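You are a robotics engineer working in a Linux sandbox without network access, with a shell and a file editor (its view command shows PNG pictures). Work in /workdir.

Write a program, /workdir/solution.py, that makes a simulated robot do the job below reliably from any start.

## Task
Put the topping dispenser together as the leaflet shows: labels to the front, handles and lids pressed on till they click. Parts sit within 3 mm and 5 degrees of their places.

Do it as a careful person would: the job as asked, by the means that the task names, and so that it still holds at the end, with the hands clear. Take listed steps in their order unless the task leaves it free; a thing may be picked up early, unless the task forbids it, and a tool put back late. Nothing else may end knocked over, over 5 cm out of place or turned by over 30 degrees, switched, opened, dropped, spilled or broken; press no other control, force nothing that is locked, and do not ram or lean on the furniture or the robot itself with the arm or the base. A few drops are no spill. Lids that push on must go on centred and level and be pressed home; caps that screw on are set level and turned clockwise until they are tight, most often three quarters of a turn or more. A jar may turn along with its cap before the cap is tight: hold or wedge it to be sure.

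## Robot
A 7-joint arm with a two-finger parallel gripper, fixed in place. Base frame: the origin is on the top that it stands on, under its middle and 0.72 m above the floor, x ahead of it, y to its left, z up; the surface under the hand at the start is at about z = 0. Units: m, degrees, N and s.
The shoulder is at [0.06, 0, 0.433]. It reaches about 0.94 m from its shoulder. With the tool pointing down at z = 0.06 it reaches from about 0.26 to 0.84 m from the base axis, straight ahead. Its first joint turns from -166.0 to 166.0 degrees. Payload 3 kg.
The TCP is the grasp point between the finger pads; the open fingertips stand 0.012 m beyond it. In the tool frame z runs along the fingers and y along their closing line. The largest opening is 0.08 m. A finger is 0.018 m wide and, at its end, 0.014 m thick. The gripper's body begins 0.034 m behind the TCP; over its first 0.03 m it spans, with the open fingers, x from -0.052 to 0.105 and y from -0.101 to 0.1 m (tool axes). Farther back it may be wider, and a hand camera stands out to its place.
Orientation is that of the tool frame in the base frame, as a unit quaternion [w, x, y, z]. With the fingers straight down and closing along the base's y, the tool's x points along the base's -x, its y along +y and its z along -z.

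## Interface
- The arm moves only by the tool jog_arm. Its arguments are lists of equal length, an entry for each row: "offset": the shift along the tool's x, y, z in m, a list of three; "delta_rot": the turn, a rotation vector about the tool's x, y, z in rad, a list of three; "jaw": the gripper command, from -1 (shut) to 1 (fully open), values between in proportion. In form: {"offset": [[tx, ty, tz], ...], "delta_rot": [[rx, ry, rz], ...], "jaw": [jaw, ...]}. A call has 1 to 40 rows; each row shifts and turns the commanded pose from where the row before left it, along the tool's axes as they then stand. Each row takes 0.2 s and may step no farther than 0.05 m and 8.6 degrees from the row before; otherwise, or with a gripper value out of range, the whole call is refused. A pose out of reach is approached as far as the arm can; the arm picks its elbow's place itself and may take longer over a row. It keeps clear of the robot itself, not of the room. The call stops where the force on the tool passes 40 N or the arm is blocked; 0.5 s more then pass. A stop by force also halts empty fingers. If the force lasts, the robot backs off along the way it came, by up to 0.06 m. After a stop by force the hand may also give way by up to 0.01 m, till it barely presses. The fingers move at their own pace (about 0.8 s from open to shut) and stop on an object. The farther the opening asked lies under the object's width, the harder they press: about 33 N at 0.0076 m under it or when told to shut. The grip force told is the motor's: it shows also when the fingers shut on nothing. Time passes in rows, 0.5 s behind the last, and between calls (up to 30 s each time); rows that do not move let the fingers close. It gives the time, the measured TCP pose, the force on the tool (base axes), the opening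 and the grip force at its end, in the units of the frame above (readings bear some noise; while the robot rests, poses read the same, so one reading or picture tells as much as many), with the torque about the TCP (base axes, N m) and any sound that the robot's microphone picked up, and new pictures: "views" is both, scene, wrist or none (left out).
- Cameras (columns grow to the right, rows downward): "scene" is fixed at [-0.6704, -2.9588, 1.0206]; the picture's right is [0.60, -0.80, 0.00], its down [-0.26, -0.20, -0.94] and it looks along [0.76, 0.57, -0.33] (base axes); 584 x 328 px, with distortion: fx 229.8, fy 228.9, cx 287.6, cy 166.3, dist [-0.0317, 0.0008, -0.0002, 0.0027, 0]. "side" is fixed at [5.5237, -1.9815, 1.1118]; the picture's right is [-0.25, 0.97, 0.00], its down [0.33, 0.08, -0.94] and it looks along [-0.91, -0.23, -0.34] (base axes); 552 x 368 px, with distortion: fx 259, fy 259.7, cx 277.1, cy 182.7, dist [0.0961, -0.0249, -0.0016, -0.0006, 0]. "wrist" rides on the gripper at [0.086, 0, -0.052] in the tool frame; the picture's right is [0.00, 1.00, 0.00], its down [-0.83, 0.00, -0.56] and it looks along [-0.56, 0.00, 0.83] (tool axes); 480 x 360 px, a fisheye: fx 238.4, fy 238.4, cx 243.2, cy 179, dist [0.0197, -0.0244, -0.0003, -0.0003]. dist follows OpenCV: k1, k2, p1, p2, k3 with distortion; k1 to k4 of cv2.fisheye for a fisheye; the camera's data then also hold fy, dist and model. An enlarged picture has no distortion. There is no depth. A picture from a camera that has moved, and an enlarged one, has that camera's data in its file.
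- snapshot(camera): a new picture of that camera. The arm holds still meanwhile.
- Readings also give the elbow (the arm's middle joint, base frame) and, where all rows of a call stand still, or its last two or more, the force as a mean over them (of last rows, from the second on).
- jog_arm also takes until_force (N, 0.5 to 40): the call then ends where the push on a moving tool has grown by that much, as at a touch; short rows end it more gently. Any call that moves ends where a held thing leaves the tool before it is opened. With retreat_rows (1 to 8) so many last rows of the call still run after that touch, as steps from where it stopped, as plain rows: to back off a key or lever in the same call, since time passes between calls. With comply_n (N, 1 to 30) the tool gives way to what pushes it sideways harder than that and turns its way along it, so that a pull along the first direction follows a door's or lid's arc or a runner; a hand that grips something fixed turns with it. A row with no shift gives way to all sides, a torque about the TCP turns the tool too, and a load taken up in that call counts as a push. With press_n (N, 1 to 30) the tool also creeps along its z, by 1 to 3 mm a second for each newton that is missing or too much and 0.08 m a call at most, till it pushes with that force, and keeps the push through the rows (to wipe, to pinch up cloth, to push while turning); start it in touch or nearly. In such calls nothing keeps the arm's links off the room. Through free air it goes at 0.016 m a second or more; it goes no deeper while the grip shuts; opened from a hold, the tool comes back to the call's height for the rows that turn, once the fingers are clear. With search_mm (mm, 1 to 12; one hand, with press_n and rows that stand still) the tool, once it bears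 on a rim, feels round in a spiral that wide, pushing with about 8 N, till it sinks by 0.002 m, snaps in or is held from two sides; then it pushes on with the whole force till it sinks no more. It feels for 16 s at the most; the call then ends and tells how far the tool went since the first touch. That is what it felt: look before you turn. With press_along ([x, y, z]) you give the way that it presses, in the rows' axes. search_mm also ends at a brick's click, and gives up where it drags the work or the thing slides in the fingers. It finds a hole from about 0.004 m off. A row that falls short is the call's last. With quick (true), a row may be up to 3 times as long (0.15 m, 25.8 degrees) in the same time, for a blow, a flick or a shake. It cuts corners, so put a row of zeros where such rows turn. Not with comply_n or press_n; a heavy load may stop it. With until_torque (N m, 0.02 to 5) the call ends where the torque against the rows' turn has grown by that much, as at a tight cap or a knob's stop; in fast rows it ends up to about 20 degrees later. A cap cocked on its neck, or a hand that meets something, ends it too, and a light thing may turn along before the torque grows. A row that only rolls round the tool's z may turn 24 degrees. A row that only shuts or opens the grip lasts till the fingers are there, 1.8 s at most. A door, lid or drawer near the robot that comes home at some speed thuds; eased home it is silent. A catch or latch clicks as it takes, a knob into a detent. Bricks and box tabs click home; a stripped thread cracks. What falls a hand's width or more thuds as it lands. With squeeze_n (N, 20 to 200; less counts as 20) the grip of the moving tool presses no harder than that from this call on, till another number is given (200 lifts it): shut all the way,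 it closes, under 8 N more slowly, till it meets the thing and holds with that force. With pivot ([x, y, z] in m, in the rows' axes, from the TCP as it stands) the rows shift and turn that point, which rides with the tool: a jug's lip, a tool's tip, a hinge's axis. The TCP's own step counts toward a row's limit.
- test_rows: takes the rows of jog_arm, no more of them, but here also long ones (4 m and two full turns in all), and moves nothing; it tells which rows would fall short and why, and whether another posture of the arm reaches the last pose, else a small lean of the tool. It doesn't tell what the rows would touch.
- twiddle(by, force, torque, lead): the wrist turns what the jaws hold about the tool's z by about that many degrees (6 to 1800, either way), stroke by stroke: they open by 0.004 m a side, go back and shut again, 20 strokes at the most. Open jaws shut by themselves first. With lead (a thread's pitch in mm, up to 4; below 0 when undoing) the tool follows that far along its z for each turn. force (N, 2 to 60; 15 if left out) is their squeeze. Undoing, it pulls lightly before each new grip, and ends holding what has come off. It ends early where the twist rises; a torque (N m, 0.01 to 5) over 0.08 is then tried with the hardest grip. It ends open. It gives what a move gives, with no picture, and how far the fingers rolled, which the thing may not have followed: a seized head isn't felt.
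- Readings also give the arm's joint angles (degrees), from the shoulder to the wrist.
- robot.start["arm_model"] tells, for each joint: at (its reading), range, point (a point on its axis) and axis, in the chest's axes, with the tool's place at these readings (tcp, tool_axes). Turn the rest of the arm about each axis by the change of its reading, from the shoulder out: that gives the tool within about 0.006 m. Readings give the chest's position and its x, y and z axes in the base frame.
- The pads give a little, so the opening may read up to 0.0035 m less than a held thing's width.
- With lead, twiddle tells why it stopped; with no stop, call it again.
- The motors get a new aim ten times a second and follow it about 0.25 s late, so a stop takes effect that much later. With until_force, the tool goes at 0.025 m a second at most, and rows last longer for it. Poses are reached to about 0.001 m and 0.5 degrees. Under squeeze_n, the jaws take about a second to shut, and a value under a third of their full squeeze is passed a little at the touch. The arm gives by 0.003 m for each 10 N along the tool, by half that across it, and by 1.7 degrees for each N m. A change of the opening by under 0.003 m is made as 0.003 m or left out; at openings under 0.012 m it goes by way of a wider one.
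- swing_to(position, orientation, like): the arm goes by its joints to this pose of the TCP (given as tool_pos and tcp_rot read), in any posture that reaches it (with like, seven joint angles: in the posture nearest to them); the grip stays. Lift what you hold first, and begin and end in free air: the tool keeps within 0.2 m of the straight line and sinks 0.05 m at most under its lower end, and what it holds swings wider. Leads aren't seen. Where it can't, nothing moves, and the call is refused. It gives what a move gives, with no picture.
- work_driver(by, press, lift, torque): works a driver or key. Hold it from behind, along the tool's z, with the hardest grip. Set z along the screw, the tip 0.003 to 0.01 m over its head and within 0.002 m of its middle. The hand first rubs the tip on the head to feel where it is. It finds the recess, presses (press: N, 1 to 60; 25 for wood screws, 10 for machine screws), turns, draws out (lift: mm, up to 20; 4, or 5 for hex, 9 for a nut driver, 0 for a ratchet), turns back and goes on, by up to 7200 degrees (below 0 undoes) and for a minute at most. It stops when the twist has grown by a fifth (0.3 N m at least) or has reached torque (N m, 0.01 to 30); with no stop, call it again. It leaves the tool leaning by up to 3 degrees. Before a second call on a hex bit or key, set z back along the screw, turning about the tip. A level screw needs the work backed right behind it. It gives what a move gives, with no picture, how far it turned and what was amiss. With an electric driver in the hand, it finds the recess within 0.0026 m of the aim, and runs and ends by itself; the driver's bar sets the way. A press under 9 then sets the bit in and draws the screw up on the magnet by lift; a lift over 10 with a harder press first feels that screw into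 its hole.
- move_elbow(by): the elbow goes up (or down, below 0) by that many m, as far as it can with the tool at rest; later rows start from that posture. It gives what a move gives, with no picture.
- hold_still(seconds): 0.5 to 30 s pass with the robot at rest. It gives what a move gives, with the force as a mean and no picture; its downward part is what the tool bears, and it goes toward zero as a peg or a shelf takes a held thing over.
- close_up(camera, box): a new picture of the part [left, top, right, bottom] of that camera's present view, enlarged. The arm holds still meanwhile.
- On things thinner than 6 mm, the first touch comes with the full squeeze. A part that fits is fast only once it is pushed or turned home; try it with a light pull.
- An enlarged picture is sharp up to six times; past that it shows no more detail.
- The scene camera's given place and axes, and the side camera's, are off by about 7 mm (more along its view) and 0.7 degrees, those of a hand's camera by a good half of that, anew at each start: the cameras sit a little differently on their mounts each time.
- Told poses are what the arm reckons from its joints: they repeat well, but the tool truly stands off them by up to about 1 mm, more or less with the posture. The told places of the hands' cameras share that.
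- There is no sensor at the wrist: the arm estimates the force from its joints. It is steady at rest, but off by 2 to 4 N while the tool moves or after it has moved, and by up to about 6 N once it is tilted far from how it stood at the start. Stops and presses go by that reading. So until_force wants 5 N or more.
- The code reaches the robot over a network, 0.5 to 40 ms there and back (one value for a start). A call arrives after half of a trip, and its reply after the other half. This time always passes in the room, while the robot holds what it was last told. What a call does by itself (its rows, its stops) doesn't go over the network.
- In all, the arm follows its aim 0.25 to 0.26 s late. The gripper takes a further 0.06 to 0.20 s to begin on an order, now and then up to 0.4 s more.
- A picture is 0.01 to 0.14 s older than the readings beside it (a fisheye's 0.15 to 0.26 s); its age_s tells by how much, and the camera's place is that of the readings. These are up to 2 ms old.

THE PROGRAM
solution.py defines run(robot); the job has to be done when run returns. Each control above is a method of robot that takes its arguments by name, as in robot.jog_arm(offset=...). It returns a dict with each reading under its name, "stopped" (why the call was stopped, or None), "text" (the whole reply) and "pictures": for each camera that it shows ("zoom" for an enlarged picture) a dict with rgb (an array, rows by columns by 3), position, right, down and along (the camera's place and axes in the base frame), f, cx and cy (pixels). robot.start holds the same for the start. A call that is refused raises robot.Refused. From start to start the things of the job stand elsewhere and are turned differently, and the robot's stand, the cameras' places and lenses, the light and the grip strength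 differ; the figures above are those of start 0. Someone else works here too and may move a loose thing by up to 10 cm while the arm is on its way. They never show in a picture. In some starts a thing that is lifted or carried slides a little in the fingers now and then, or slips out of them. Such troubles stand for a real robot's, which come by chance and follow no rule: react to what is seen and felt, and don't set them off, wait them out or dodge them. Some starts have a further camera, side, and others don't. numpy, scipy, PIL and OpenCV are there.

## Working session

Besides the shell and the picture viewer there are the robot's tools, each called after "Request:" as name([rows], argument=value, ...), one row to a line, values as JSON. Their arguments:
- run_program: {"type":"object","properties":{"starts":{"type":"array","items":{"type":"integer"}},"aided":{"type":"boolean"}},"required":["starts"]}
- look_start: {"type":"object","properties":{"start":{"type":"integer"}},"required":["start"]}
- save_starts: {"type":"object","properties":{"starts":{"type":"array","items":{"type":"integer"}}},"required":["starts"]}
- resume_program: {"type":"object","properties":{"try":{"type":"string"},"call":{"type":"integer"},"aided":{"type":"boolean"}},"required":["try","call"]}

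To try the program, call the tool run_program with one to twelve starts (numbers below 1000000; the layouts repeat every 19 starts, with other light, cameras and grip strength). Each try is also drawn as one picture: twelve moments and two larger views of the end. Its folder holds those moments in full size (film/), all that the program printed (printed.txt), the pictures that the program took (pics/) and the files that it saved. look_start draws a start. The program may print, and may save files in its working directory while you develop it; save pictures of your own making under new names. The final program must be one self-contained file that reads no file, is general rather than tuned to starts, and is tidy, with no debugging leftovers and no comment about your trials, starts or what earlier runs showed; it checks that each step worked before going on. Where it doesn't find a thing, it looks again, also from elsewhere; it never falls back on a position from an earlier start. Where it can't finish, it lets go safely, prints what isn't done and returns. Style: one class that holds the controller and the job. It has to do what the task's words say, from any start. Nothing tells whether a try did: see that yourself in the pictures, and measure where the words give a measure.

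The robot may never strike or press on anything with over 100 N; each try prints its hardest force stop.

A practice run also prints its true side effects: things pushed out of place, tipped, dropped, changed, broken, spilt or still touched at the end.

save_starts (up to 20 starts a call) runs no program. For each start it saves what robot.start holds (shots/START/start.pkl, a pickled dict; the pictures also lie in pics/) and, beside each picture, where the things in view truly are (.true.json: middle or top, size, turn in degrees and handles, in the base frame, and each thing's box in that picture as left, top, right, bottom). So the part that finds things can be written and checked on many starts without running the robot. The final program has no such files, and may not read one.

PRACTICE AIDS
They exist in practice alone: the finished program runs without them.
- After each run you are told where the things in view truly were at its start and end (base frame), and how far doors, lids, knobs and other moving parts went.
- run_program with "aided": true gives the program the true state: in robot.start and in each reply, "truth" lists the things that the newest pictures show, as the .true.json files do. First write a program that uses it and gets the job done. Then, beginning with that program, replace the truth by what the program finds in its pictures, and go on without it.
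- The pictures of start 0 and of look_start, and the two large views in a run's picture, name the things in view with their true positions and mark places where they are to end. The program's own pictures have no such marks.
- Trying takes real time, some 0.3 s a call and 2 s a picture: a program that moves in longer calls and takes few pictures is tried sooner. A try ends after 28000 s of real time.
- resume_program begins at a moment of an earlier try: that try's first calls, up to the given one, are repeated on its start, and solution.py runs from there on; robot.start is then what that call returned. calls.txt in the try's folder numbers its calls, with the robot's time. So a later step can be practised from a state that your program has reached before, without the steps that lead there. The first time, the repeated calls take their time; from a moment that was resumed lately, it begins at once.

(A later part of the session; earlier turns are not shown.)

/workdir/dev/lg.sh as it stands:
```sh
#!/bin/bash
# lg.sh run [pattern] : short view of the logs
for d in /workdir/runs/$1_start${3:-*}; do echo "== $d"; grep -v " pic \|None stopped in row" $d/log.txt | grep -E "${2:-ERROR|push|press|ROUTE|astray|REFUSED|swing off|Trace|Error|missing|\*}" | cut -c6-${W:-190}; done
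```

```bash
cd /workdir; for s in 0 1 4; do W=170 dev/lg.sh 022 "PLAN|ERROR|DROP|ROUTE|HIGH|drifted|Trace|Error|missing|\*|found|leaflet [0-9]" $s; done
```

```text
== /workdir/runs/022_start0
  21 leaflet 0.563 T-
  21 leaflet 0.494 T-
  21 leaflet 0.472 T-
  51 leaflet 0.793 T-
  62 found hopper green 0.726 T[0.8 -0.1 -0.6] y90.3 t0
  71 found hopper orange 0.743 T[0.1 0.2 -0.4] y-0.0 t0
  84 REFUSED it found no way there; nothing moved
  91 found hopper orange 0.446 T[-381.40 922.90 -0.5] y80.0 t0
  94 found hopper orange 0.384 T[-163.50 975.50 -0.5] y77.3 t0
  98 found hopper orange 0.353 T[-232.80 861.30 -0.5] y78.7 t0
 100 found hopper orange 0.348 T[-279.60 814.90 -0.5] y76.9 t0
 116 found wheel red 0.839 T[0.2 0.4 -0.6] y0.3 t90
 122 found wheel red 0.771 T[0.6 0.5 -0.3] y0.3 t90
 131 found chute black 0.805 T[0.1 0.1 -0.3] y-0.3 t0
 137 found chute black 0.796 T[0.6 -0.4 -0.4] y0.0 t0
 144 found lid black 0.856 T[0.6 -0.7 -0.1] y0.3 t0
 151 found lid black 0.841 T[0.5 -0.4 0.3] y-0.3 t0
 159 found handle white 0.796 T[-0.1 0.3 0.1] y-46.0 t0
 162 found handle white 0.791 T[0.2 -0 0.2] y-87.0 t0
 162 missing
 212 found hopper orange 0.808 T[0.2 0.5 -0.3] y90.0 t0
 229 found hopper orange 0.582 T[-350.80 927.80 -20.00] y-104.2 t0
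 235 found hopper orange 0.474 T[-229.60 854.00 -20.00] y89.0 t0
 240 found hopper orange 0.427 T[-284.70 872.30 -0.5] y79.6 t0
 244 found hopper orange 0.41 T[-528.80 804.30 -0.5] y81.7 t0
 244 missing
 250 REFUSED it found no way there; nothing moved
 290 found hopper orange 0.787 T[0.3 0.4 -0.3] y90.0 t0
 303 REFUSED it found no way there; nothing moved
 310 found hopper orange 0.475 T[-407.40 897.90 -20.00] y-104.8 t0
 315 found hopper orange 0.451 T[-311.60 963.40 -0.5] y77.5 t0
 320 found hopper orange 0.442 T[-374.00 873.20 -20.00] y77.8 t0
 326 found hopper orange 0.403 T[-288.20 815.60 -0.5] y77.1 t0
 326 PLAN chute 1 chute fit 20 10.64 [0.275 -35.20 0.147 18.09 -0 20.00]
 387 missing
 433 found hopper orange 0.726 T[0.3 0.2 -0.4] y90.0 t0
 451 found hopper orange 0.493 T[-377.30 919.70 -20.00] y-98.3 t0
 458 found hopper orange 0.454 T[-284.40 840.30 -20.00] y75.2 t0
 466   * None the force on the tool passed its limit at 40 N (the readings are from after the stop); the [-0.3 -0.1 -0.2]
 466 ERROR chute 0 the arm was stopped
 471 PLAN chute 0 chute fit 0 2.26 [0.373 -30.61 0.146 12.95 0 0]
 516 PLAN wheel 1 wheel fit 10 96.94 [0.265 -25.50 0.134 -82.03 -0 10.00]
 541 drifted (-74.40 -19.60 59.80 173.60 60.80 31.30 34.90) [-17.00 -13.00 -9.00 178.00 26.00 18.00 57.00]
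 564 PLAN wheel 0 wheel move -10 93.69 [0.482 -49.62 0.018 139.62 0 -10.00]
 610 PLAN wheel 0 wheel fit 0 44.15 [0.365 -23.48 0.134 95.83 0 0]
 660 PLAN handle 1 handle move -25 123.32 [0.475 -49.88 0.021 -100.12 0 47.00]
 697 drifted (-53.40 43.40 -7.80 123.90 81.10 53.40 16.10) [-114.00 61.00 45.00 130.00 17.00 18.00 52.00]
 706 PLAN handle 1 handle fit 30 41.91 [0.265 -24.74 0.131 97.14 0 30.00]
 726 ERROR handle 1 the handle has moved
 730 PLAN handle 1 handle fit 30 66.91 [0.265 -24.74 0.131 97.14 0 30.00]
 777   * snap None [1.25 4.05 0.91]
 787 PLAN handle 0 handle move 47 110.48 [0.533 -19.11 0.021 109.11 0 -25.00]
 823 PLAN handle 0 handle fit 10 30.44 [0.364 -22.97 0.136 95.36 0 10.00]
 870   * snap None [0.86 4.81 1.10]
 879 ERROR hopper 1 there is no way to take a hopper and fit it
 883 ERROR hopper 1 there is no way to take a hopper and fit it
 886 ERROR hopper 1 there is no way to take a hopper and fit it
 890 ERROR hopper 1 there is no way to take a hopper and fit it
 894 ERROR hopper 1 there is no way to take a hopper and fit it
 898 ERROR hopper 1 there is no way to take a hopper and fit it
 901 ERROR hopper 1 there is no way to take a hopper and fit it
 905 ERROR hopper 1 there is no way to take a hopper and fit it
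 908 ERROR hopper 1 there is no way to take a hopper and fit it
 912 ERROR hopper 1 there is no way to take a hopper and fit it
 916 ERROR hopper 1 there is no way to take a hopper and fit it
 919 ERROR hopper 1 there is no way to take a hopper and fit it
== /workdir/runs/022_start1
  18 leaflet 0.815 T-
  18 leaflet 0.649 T-
  18 leaflet 0.518 T-
  50 leaflet 0.854 T-
  61 found hopper green 0.708 T[0.3 -0.1 -0.2] y0.4 t0
  70 found hopper orange 0.778 T[0.4 -0.3 -0.3] y-0.2 t0
  75 found wheel red 0.828 T[0.5 0.4 -0.4] y-0.3 t90
  79 found wheel red 0.768 T[0.3 0.2 -0] y-0.2 t90
  88 found chute black 0.787 T[0.2 -0.2 -0.5] y-0.0 t0
  92 found chute black 0.75 T[0.7 -0 -0.3] y0.4 t0
 100 found lid black 0.886 T[1.00 -0.1 -0.3] y-0.2 t0
 107 found lid black 0.875 T[0.1 0.9 -0] y0.4 t0
 116 found handle white 0.79 T[0.5 0.1 0] y55.0 t0
 118 found handle white 0.667 T[0.7 0.2 -0.1] y-44.0 t0
 118 PLAN chute 1 chute fit 20 42.76 [0.235 -42.24 0.147 0.325 0 20.00]
 164 PLAN chute 0 chute fit 0 7.45 [0.335 -42.20 0.146 0.21 0 0]
 180 ERROR chute 0 the arm was stopped
 182 DROPPED chute
 184 missing
 239 found chute black 0.716 T[-0.5 -0.2 -0.2] y0.2 t90
 239 ERROR chute 0 there is no way to take a chute and fit it
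 245 ERROR chute 0 there is no way to take a chute and fit it
 249 ERROR chute 0 there is no way to take a chute and fit it
 253 ERROR chute 0 there is no way to take a chute and fit it
 256 ERROR chute 0 there is no way to take a chute and fit it
 260 ERROR chute 0 there is no way to take a chute and fit it
 264 ERROR chute 0 there is no way to take a chute and fit it
 268 ERROR chute 0 there is no way to take a chute and fit it
 271 ERROR chute 0 there is no way to take a chute and fit it
 275 ERROR chute 0 there is no way to take a chute and fit it
 279 ERROR chute 0 there is no way to take a chute and fit it
== /workdir/runs/022_start4
  19 leaflet 0.723 T-
  19 leaflet 0.628 T-
  19 leaflet 0.392 T-
  48 leaflet 0.867 T[20.10 3.30 -0.5] y-0.1 t0
  58 found hopper green 0.583 T[-1.20 -0.8 -1.70] y90.1 t0
  66 found hopper orange 0.703 T[-1.60 0.2 -1.90] y-0.1 t0
  73 found wheel red 0.781 T[-0.2 -0.1 0.4] y-0.3 t90
  78 found wheel red 0.656 T[-0.9 -0.4 0.1] y0.3 t90
  87 found chute black 0.776 T[-1.60 0.9 -1.70] y-0.2 t0
  91 found chute black 0.739 T[-1.50 0.1 -1.70] y-0.4 t0
  99 found lid black 0.91 T[-1.90 -0.6 -1.20] y0.2 t0
 106 found lid black 0.878 T[-2.30 0.3 -0.9] y-0.4 t0
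 114 found handle white 0.847 T[-0.5 -0 -0.3] y-86.0 t0
 117 found handle white 0.769 T[-0.6 -0.5 -0.3] y-22.0 t0
 117 PLAN chute 1 chute fit 0 0.537 [0.386 37.39 0.147 43.30 0 0]
 168 PLAN chute 0 chute fit 0 7.26 [0.465 45.95 0.145 34.51 0 0]
 213 PLAN wheel 1 wheel fit 10 38.04 [0.358 42.63 0.129 127.86 0 10.00]
 249 ERROR wheel 1 the arm can't get there
 275 PLAN wheel 1 wheel fit 10 64.09 [0.358 42.36 0.129 128.29 -0 10.00]
 294 ERROR wheel 1 the arm was stopped
 295 DROPPED wheel
 297 missing
 332 found wheel red 0.729 T[-1.40 0.9 -0.5] y0.2 t90
 332 PLAN wheel 1 wheel fit 10 42.37 [0.358 42.36 0.129 128.29 -0 10.00]
 379 PLAN wheel 0 wheel move 10 83.76 [0.607 39.48 0.018 20.52 -0 10.00]
 416 PLAN wheel 0 wheel fit 0 32.55 [0.439 50.72 0.133 119.85 -0 0]
 467 PLAN handle 1 handle move 47 111.73 [0.533 26.94 0.021 93.06 -0 -25.00]
 512 PLAN handle 1 handle fit 20 30.89 [0.354 43.26 0.129 127.52 -0 20.00]
 540 ERROR handle 1 the arm was stopped
 541   * thud None [0.25 -0.91 1.69]
 541 DROPPED handle
 544 missing
 549 REFUSED it found no way there; nothing moved
 592 found handle white 0.737 T[-691.70 -616.80 6.10] y78.9 t0
 607 found handle white 0.565 T[-328.60 672.60 6.10] y-10.7 t0
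 612 ERROR handle 1 the arm was stopped
 616 PLAN handle 1 hopper move 0 29.70 [0.533 27.71 0.08 152.29 0 0]
 654 PLAN handle 1 handle move -25 101.86 [0.324 9.94 0.021 -9.94 0 47.00]
 690 PLAN handle 1 handle fit 10 32.45 [0.356 42.75 0.128 128.03 -0 10.00]
 720 drifted (42.20 16.90 -5.80 155.60 -86.40 5.80 -47.90) [82.00 19.00 -30.00 166.00 -4.00 -7.00 -113.00]
 755   * snap None [-2.04 -1.55 4.54]
 765 ERROR handle 0 there is no way to take a handle and fit it
 769 ERROR handle 0 there is no way to take a handle and fit it
 773 ERROR handle 0 there is no way to take a handle and fit it
 776 ERROR handle 0 there is no way to take a handle and fit it
 780 ERROR handle 0 there is no way to take a handle and fit it
 784 ERROR handle 0 there is no way to take a handle and fit it
 788 ERROR handle 0 there is no way to take a handle and fit it
 791 ERROR handle 0 there is no way to take a handle and fit it
 795 ERROR handle 0 there is no way to take a handle and fit it
 799 ERROR handle 0 there is no way to take a handle and fit it
 802 ERROR handle 0 there is no way to take a handle and fit it
 806 ERROR handle 0 there is no way to take a handle and fit it
```

View /workdir/runs/022_start0/film.png

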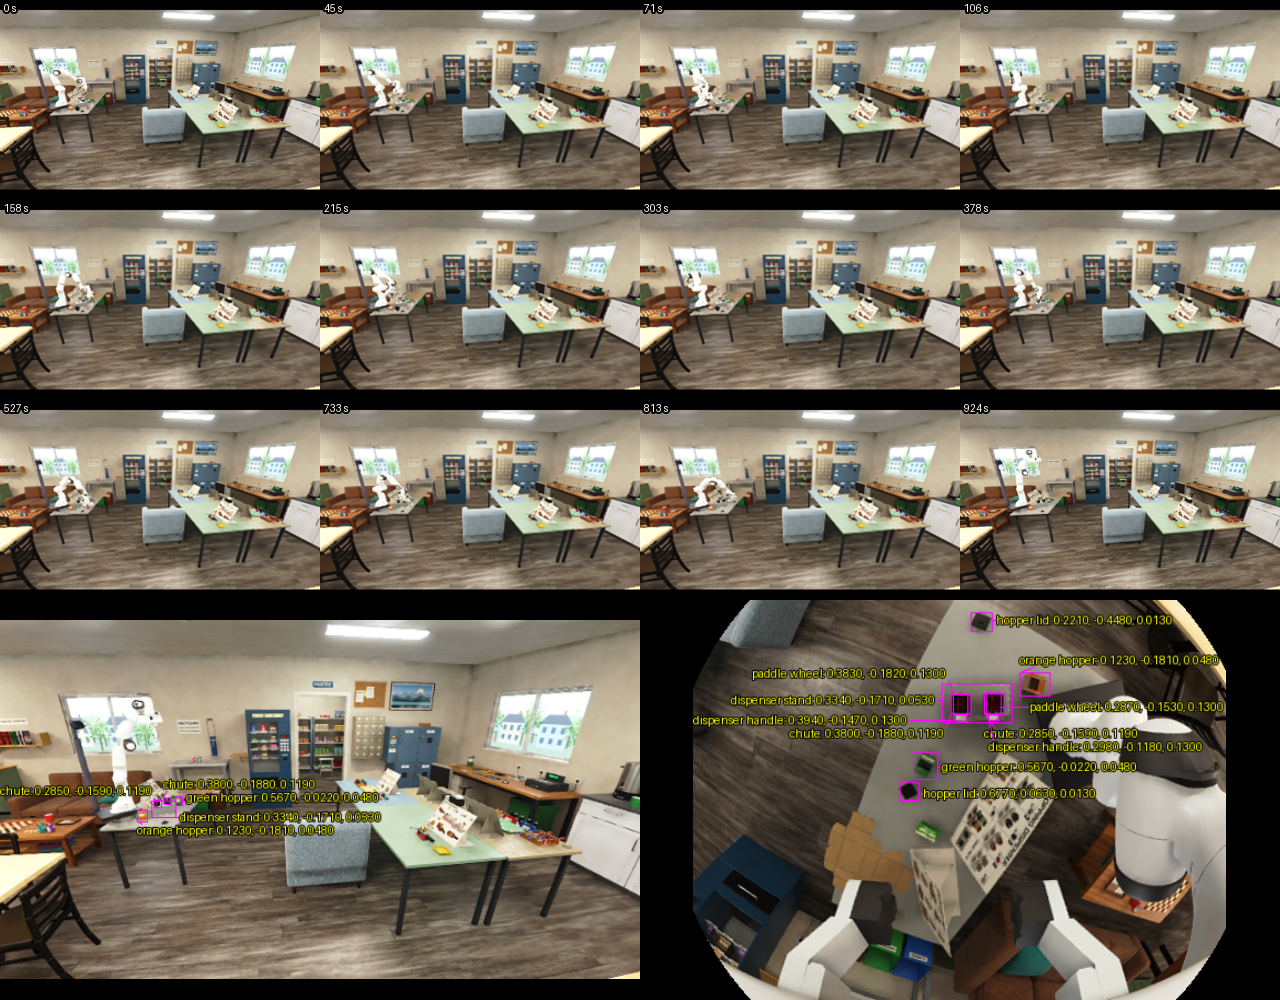

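```bash
cd /workdir && ls && wc -l src/*
```

```text
dev
pics
runs
shots
solution.py
src
start0
   62 src/a_head.py
   35 src/b_init.py
  202 src/c_geom.py
  114 src/d_shapes.py
  114 src/e_fit.py
  143 src/f_find.py
  216 src/g_plan.py
  282 src/h_look.py
  234 src/i_grasp.py
  212 src/j_act.py
 1614 total
```

```bash
cd /workdir && cat src/a_head* src/b_init* src/c_geom*
```

```text
"""Assembles the topping dispenser with one arm and its wrist camera."""
import itertools
from types import SimpleNamespace

import cv2
import numpy as np
from scipy import ndimage
from scipy.spatial import ConvexHull
from scipy.spatial.transform import Rotation

MM = 0.001


class DispenserJob:
    """Controller and job. Poses are 4x4 matrices in the base frame, in metres and degrees."""

    CELL = 0.004
    BLOCKED = 150
    PLAY = 2.2 * MM
    GIVE = 0.3 * MM
    SIDES = ("left", "right")
    ROUNDS = ((0.36, 0), (0.46, -20), (0.3, 20))
    DOWN = np.diag([-1.0, 1.0, -1.0, 1.0])
    LENS = np.array([[0.0, -0.8270, -0.5622, 0.086],
                     [1.0, 0.0, 0.0, 0.0],
                     [0.0, -0.5622, 0.8270, -0.052],
                     [0.0, 0.0, 0.0, 1.0]])

    # Boxes round each kind of thing: x, y and z limits in mm, and a turn about x in degrees.
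    BOUNDS = {
        "stand": [(-105, 105, -40, 63, 0, 105, 0), (-105, 105, -63, 63, 0, 9, 0)],
        "leaflet": [(-212, 212, -86, -76, -48, 260, -30), (-212, 212, 0, 97, 0, 160, 0)],
        "robot": [(-200, 68, -150, 200, 0, 100, 0), (-150, 78, -35, 35, 100, 520, 0),
                  (-150, 62, -62, 62, 100, 520, 0), (-150, 35, -90, 90, 100, 520, 0)],
        "chute": [(-28, 28, -28, 28, 28, 84, 0), (-22, 22, -22, 22, 0, 28, 0)],
        "wheel": [(-20, 20, -16, 30, -18, 18, 0), (-6, 6, -39, 39, -6, 6, 0)],
        "handle": [(-16, 16, -10, 10, -16, 16, 0)],
        "hopper": [(-28, 28, -28, 28, 0, 95, 0)],
        "lid": [(-28, 28, -28, 28, 0, 10, 0), (-9, 9, -9, 9, 10, 26, 0)],
    }
    # The parts in the leaflet's order. onto, place (mm), way and depth (mm) tell what each goes onto,
    # where, from which side and how far in. twins gives the axis and the step (degrees) of the turns
    # that leave it the same. patch is the height and radius (mm) of its patch of colour. rests lists
    # which of its directions may point up on the table: the first as it is to be fitted.
    PARTS = {
        "chute": SimpleNamespace(
            colours=("black", "black"), onto="stand", place=(0, 2.65, 77), way=(0, 0, -1), depth=28,
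            twins=("z", 180), patch=(48, 34), rests=[(0, 0, 1), (1, 0, 0), (0, 1, 0), (0, 0, -1)]),
        "wheel": SimpleNamespace(
            colours=("red", "red"), onto="chute", place=(0, -7, 53), way=(0, 0, -1), depth=49,
            twins=("y", 1), patch=(18, 24), rests=[(0, 0, 1)]),
        "handle": SimpleNamespace(
            colours=("white", "white"), onto="wheel", place=(0, -36.3, 0), way=(0, 1, 0), depth=13,
            twins=("y", 1), patch=(12, 17), rests=[(0, 0, 1), (0, -1, 0), (0, 1, 0)]),
        "hopper": SimpleNamespace(
            colours=("green", "orange"), onto="chute", place=(0, 0, 74), way=(0, 0, -1), depth=10,
            twins=("z", 360), patch=(50, 36), rests=[(0, 0, 1), (1, 0, 0), (0, 0, -1)]),
        "lid": SimpleNamespace(
            colours=("black", "black"), onto="hopper", place=(0, 0, 88), way=(0, 0, -1), depth=7,
            twins=("z", 90), patch=(10, 32), rests=[(0, 0, 1), (0, 0, -1), (0.62, 0, -0.78)]),
    }

    def __init__(self, robot):
        self.robot = robot
        self.heard = ""
        self.jaw = 1.0
        self.note(robot.start)
        arm = robot.start["arm_model"]
        chest = np.array(robot.start["chest position"])
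        self.joint_points = np.array(arm["point"]) + chest
        self.joint_axes = np.array(arm["axis"]) / np.linalg.norm(arm["axis"], axis=1, keepdims=True)
        self.joint_zero = np.radians(arm["at"])
        self.joint_range = np.radians(arm["range"])
        self.joint_range[3, 1] += np.radians(7)  # the arm gains this much by swinging its elbow out
        self.tool_zero = self.tool.copy()
        self.shoulder = self.joint_points[1]
        self.wide = self.read_picture(robot.start["pictures"]["wrist"])
        self.mount = np.eye(4)

        self.shapes = self.make_shapes()
        self.stand = self.thing("stand", None, self.shift(z=-1.0))
        self.stand_known = False
        self.things = [self.thing("robot", None, self.shift(*self.shoulder[:2])), self.stand]
        self.held = None
        self.grip = None
        self.width = 0.0
        self.taken_at = None
        self.rounds = itertools.cycle(self.ROUNDS)
        self.colours = self.PARTS["hopper"].colours
        self.table = None

    @staticmethod
    def thing(kind, colour, pose, slot=None):
        """fronts lists the turns about z that may bring its label to the front, failed the grips tried in vain."""
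        fronts = [0, 90, 180, 270] if kind == "hopper" else [0]
        return SimpleNamespace(kind=kind, colour=colour, pose=pose, slot=slot, fronts=fronts, failed=[])

    # ------------------------------------------------------------------ poses

    @staticmethod
    def shift(x=0.0, y=0.0, z=0.0):
        pose = np.eye(4)
        pose[:3, 3] = x, y, z
        return pose

    @staticmethod
    def turn(axis, degrees):
        pose = np.eye(4)
        pose[:3, :3] = Rotation.from_euler(axis, degrees, degrees=True).as_matrix()
        return pose

    @staticmethod
    def screw(step):
        """The pose given by a shift and a rotation vector."""
        pose = np.eye(4)
        pose[:3, :3] = Rotation.from_rotvec(step[3:]).as_matrix()
        pose[:3, 3] = step[:3]
        return pose

    @staticmethod
    def between(a, b):
        """The shift and rotation vector that lead from a to b, in the axes of a."""
        step = np.linalg.solve(a, b)
        return np.r_[step[:3, 3], Rotation.from_matrix(step[:3, :3]).as_rotvec()]

    @classmethod
    def gap(cls, a, b):
        """Distance and angle between two poses."""
        step = cls.between(a, b)
        return np.linalg.norm(step[:3]), np.degrees(np.linalg.norm(step[3:]))

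    @staticmethod
    def apply(pose, points):
        return points @ pose[:3, :3].T + pose[:3, 3]

    def tool_pose(self, place, yaw, tilt=0.0):
        """Fingers down, the camera looking toward yaw; a positive tilt lifts the camera's side."""
        return self.shift(*place) @ self.turn("z", yaw) @ self.DOWN @ self.turn("y", tilt)

    def to_polar(self, pose):
        """Radius, bearing and height about the first joint, the wrist's twist and its lean."""
        x, y = pose[:2, 3] - self.shoulder[:2]
        bearing = np.degrees(np.arctan2(y, x))
        upright = Rotation.from_matrix((pose @ self.DOWN)[:3, :3])
        quat = upright.as_quat()
        yaw = np.degrees(2 * np.arctan2(quat[2], quat[3]))
        lean = (Rotation.from_euler("z", -yaw, degrees=True) * upright).as_rotvec(degrees=True)
        twist = (yaw - bearing + 135) % 360 - 135
        return np.array([np.hypot(x, y), bearing, pose[2, 3], twist, lean[0], lean[1]])

    def from_polar(self, polar):
        radius, bearing, height, twist, lean_x, lean_y = polar
        lean = self.screw(np.radians([0, 0, 0, lean_x, lean_y, 0]))
        return (self.shift(*self.shoulder[:2], height) @ self.turn("z", bearing)
                @ self.shift(radius) @ self.turn("z", twist) @ lean @ self.DOWN)

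    # ------------------------------------------------------------- kinematics

    def forward(self, angles):
        """Tool poses, joint points and joint axes for rows of joint angles in radians."""
        frame = np.tile(np.eye(4), (len(angles), 1, 1))
        points, axes = [], []
        for point, axis, change in zip(self.joint_points, self.joint_axes,
                                       (angles - self.joint_zero).T):
            points.append(frame[:, :3, :3] @ point + frame[:, :3, 3])
            axes.append(frame[:, :3, :3] @ axis)
            joint = np.tile(np.eye(4), (len(angles), 1, 1))
            joint[:, :3, :3] = Rotation.from_rotvec(change[:, None] * axis).as_matrix()
            joint[:, :3, 3] = point - joint[:, :3, :3] @ point
            frame = frame @ joint
        return frame @ self.tool_zero, np.stack(points, 1), np.stack(axes, 1)

    def postures(self, poses):
        """Elbow-up joint angles for the poses, and the room left to the limits (degrees)."""
        poses = np.array(poses)
        polar = np.array([self.to_polar(pose) for pose in poses])
        angles = np.radians(np.tile([0.0, 15, 0, 125, 0, 40, 0], (len(poses), 1)))
        angles[:, 0] = np.radians(polar[:, 1])
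        angles[:, 6] = -np.radians(polar[:, 3])
        low, high = self.joint_range.T
        for index in range(50):
            tool, points, axes = self.forward(angles)
            turn = poses[:, :3, :3] @ tool[:, :3, :3].transpose(0, 2, 1)
            error = np.c_[poses[:, :3, 3] - tool[:, :3, 3],
                          0.3 * Rotation.from_matrix(turn).as_rotvec()]
            jacobian = np.concatenate([np.cross(axes, tool[:, None, :3, 3] - points), 0.3 * axes], 2)
            inverse = jacobian @ np.linalg.inv(jacobian.transpose(0, 2, 1) @ jacobian + 4e-4 * np.eye(6))
            ease = -0.2 * angles * [0, 0, 1, 0, 0.5, 0, 0] * (index < 40)
            error -= np.einsum("nij,ni->nj", jacobian, ease)
            step = np.einsum("nij,nj->ni", inverse, error) + ease
            angles = np.clip(angles + np.clip(step, -0.25, 0.25), low, high)
        room = np.degrees(np.minimum(angles - low, high - angles)) * [1, 1, 1, 2, 1, 1, 0.5]
        room = np.minimum(room.min(1), np.degrees(angles[:, 3]) - 35)
        reached = np.linalg.norm(error, axis=1) < MM
        return angles, np.where(reached, room, -1.0)

    # ----------------------------------------------------------------- motion

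    def note(self, reply):
        """Takes in the readings of a reply."""
        w, x, y, z = reply["tcp_rot"]
        self.reading = reply
        self.tool = self.shift(*reply["tool_pos"])
        self.tool[:3, :3] = Rotation.from_quat([x, y, z, w]).as_matrix()
        self.force = np.array(reply.get("mean force", reply["wrist_force"]))
        self.heard += str(reply.get("heard", ""))
        if "heard" in reply["text"] or reply["stopped"]: self.log("  *", reply.get("heard"), str(reply["stopped"])[:90], self.force)  #D

    def jog(self, path, rest=0, **options):
        """Runs through the poses and then rests for some rows. False if the arm was stopped."""
        path = [self.tool, *path]
        rows = [self.between(a, b) for a, b in zip(path, path[1:])] + [np.zeros(6)] * rest
        for first in range(0, len(rows), 40):
            batch = np.array(rows[first:first + 40])
            self.note(self.robot.jog_arm(offset=batch[:, :3].tolist(), delta_rot=batch[:, 3:].tolist(),
                                         jaw=[self.jaw] * len(batch), **options))
            if self.reading["stopped"]:
                return False
        return True

    def move(self, path, rest=0, **options):
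        if not self.jog(path, rest, **options):
            raise RuntimeError("the arm was stopped")

    def line(self, start, goal, step=0.02):
        distance, angle = self.gap(start, goal)
        count = int(max(distance / step, angle / 6)) + 1
        whole = self.between(start, goal)
        return [start @ self.screw(whole * (index + 1) / count) for index in range(count)]

    def arc(self, start, goal, stride=None):
        """A path round the base: rows that start and end gently, or a few long strides."""
        a, b = self.to_polar(start), self.to_polar(goal)
        span = np.abs(b - a)
        length = np.linalg.norm([span[0], np.radians(span[1]) * max(a[0], b[0]), span[2]])
        angle = np.linalg.norm([abs(b[1] + b[3] - a[1] - a[3]), span[4], span[5]])
        count = int(1.6 * max(length / 0.045, angle / 8, span[3] / 12)) + 1
        shares = 0.5 - 0.5 * np.cos(np.pi * np.arange(1, count + 1) / count)
        if stride:
            shares = np.linspace(0, 1, int(length / stride) + 2)[1:]
        return [self.from_polar(a + (b - a) * share) for share in shares]

    def settle(self, goal, within=0.3 * MM):
        """Steps to the goal until the readings agree with it."""
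        for _ in range(4):
            distance, angle = self.gap(self.tool, goal)
            if distance < within and angle < 0.15 + within * 200:
                return True
            self.move(self.line(self.tool, goal), rest=3)
        return self.gap(self.tool, goal)[0] < within + MM

    def set_jaw(self, opening):
        """Opens or shuts the fingers to an opening in metres."""
        self.jaw = float(np.clip(opening / 0.04 - 1, -1, 1))
        self.jog([], rest=4)

    # --------------------------------------------------------------- pictures

    def read_picture(self, picture):
        pose = self.shift(*picture["position"])
        axes = np.column_stack([picture["right"], picture["down"], picture["along"]])
        pose[:3, :3] = Rotation.from_matrix(axes).as_matrix()
        return SimpleNamespace(rgb=picture["rgb"], told=pose, f=picture["f"],
                               centre=np.array([picture["cx"], picture["cy"]]) - 0.5,
                               dist=picture["dist"] if picture.get("model") == "fisheye" else None,
                               tool=self.tool.copy(), opening=self.reading["grip_width"])

    def snapshot(self):
        return self.read_picture(self.robot.snapshot(camera="wrist")["pictures"]["wrist"])

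    def close_up(self, points):
        """An enlarged picture that holds the points."""
        wide = SimpleNamespace(**{**vars(self.wide), "told": self.tool @ self.LENS})
        pixels = self.project(wide, points)
        size = np.array(self.wide.rgb.shape[1::-1])
        low, high = np.clip(pixels.min(0), 0, size), np.clip(pixels.max(0), 0, size)
        half = np.clip((high - low) / 2, 38, 150)
        middle = np.clip((low + high) / 2, half, size - half)
        box = [int(value) for value in (*(middle - half), *(middle + half))]
        return self.coarser(self.read_picture(self.robot.close_up(camera="wrist", box=box)["pictures"]["zoom"]), points)

    def coarser(self, view, points):
        """The view with no more pixels for each millimetre than the shapes are true to."""
        factor = 4.0 / MM * np.linalg.norm(points.mean(0) - self.eye(view)) / view.f
        if factor < 0.95:
            view.rgb = cv2.resize(view.rgb, None, fx=factor, fy=factor, interpolation=cv2.INTER_AREA)
            view.f, view.centre = view.f * factor, (view.centre + 0.5) * factor - 0.5
        return view

    def project(self, view, points):
        camera = view.told @ self.mount
        local = (points - camera[:3, 3]) @ camera[:3, :3]
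        if view.dist is None:
            return view.centre + view.f * local[..., :2] / np.maximum(local[..., 2:], 1e-3)
        radius = np.linalg.norm(local[..., :2], axis=-1, keepdims=True) + 1e-9
        angle = np.minimum(np.arctan2(radius, local[..., 2:]), 1.4)
        bent = angle * np.polyval([*view.dist[::-1], 1], angle ** 2)
        return view.centre + view.f * bent * local[..., :2] / radius
```

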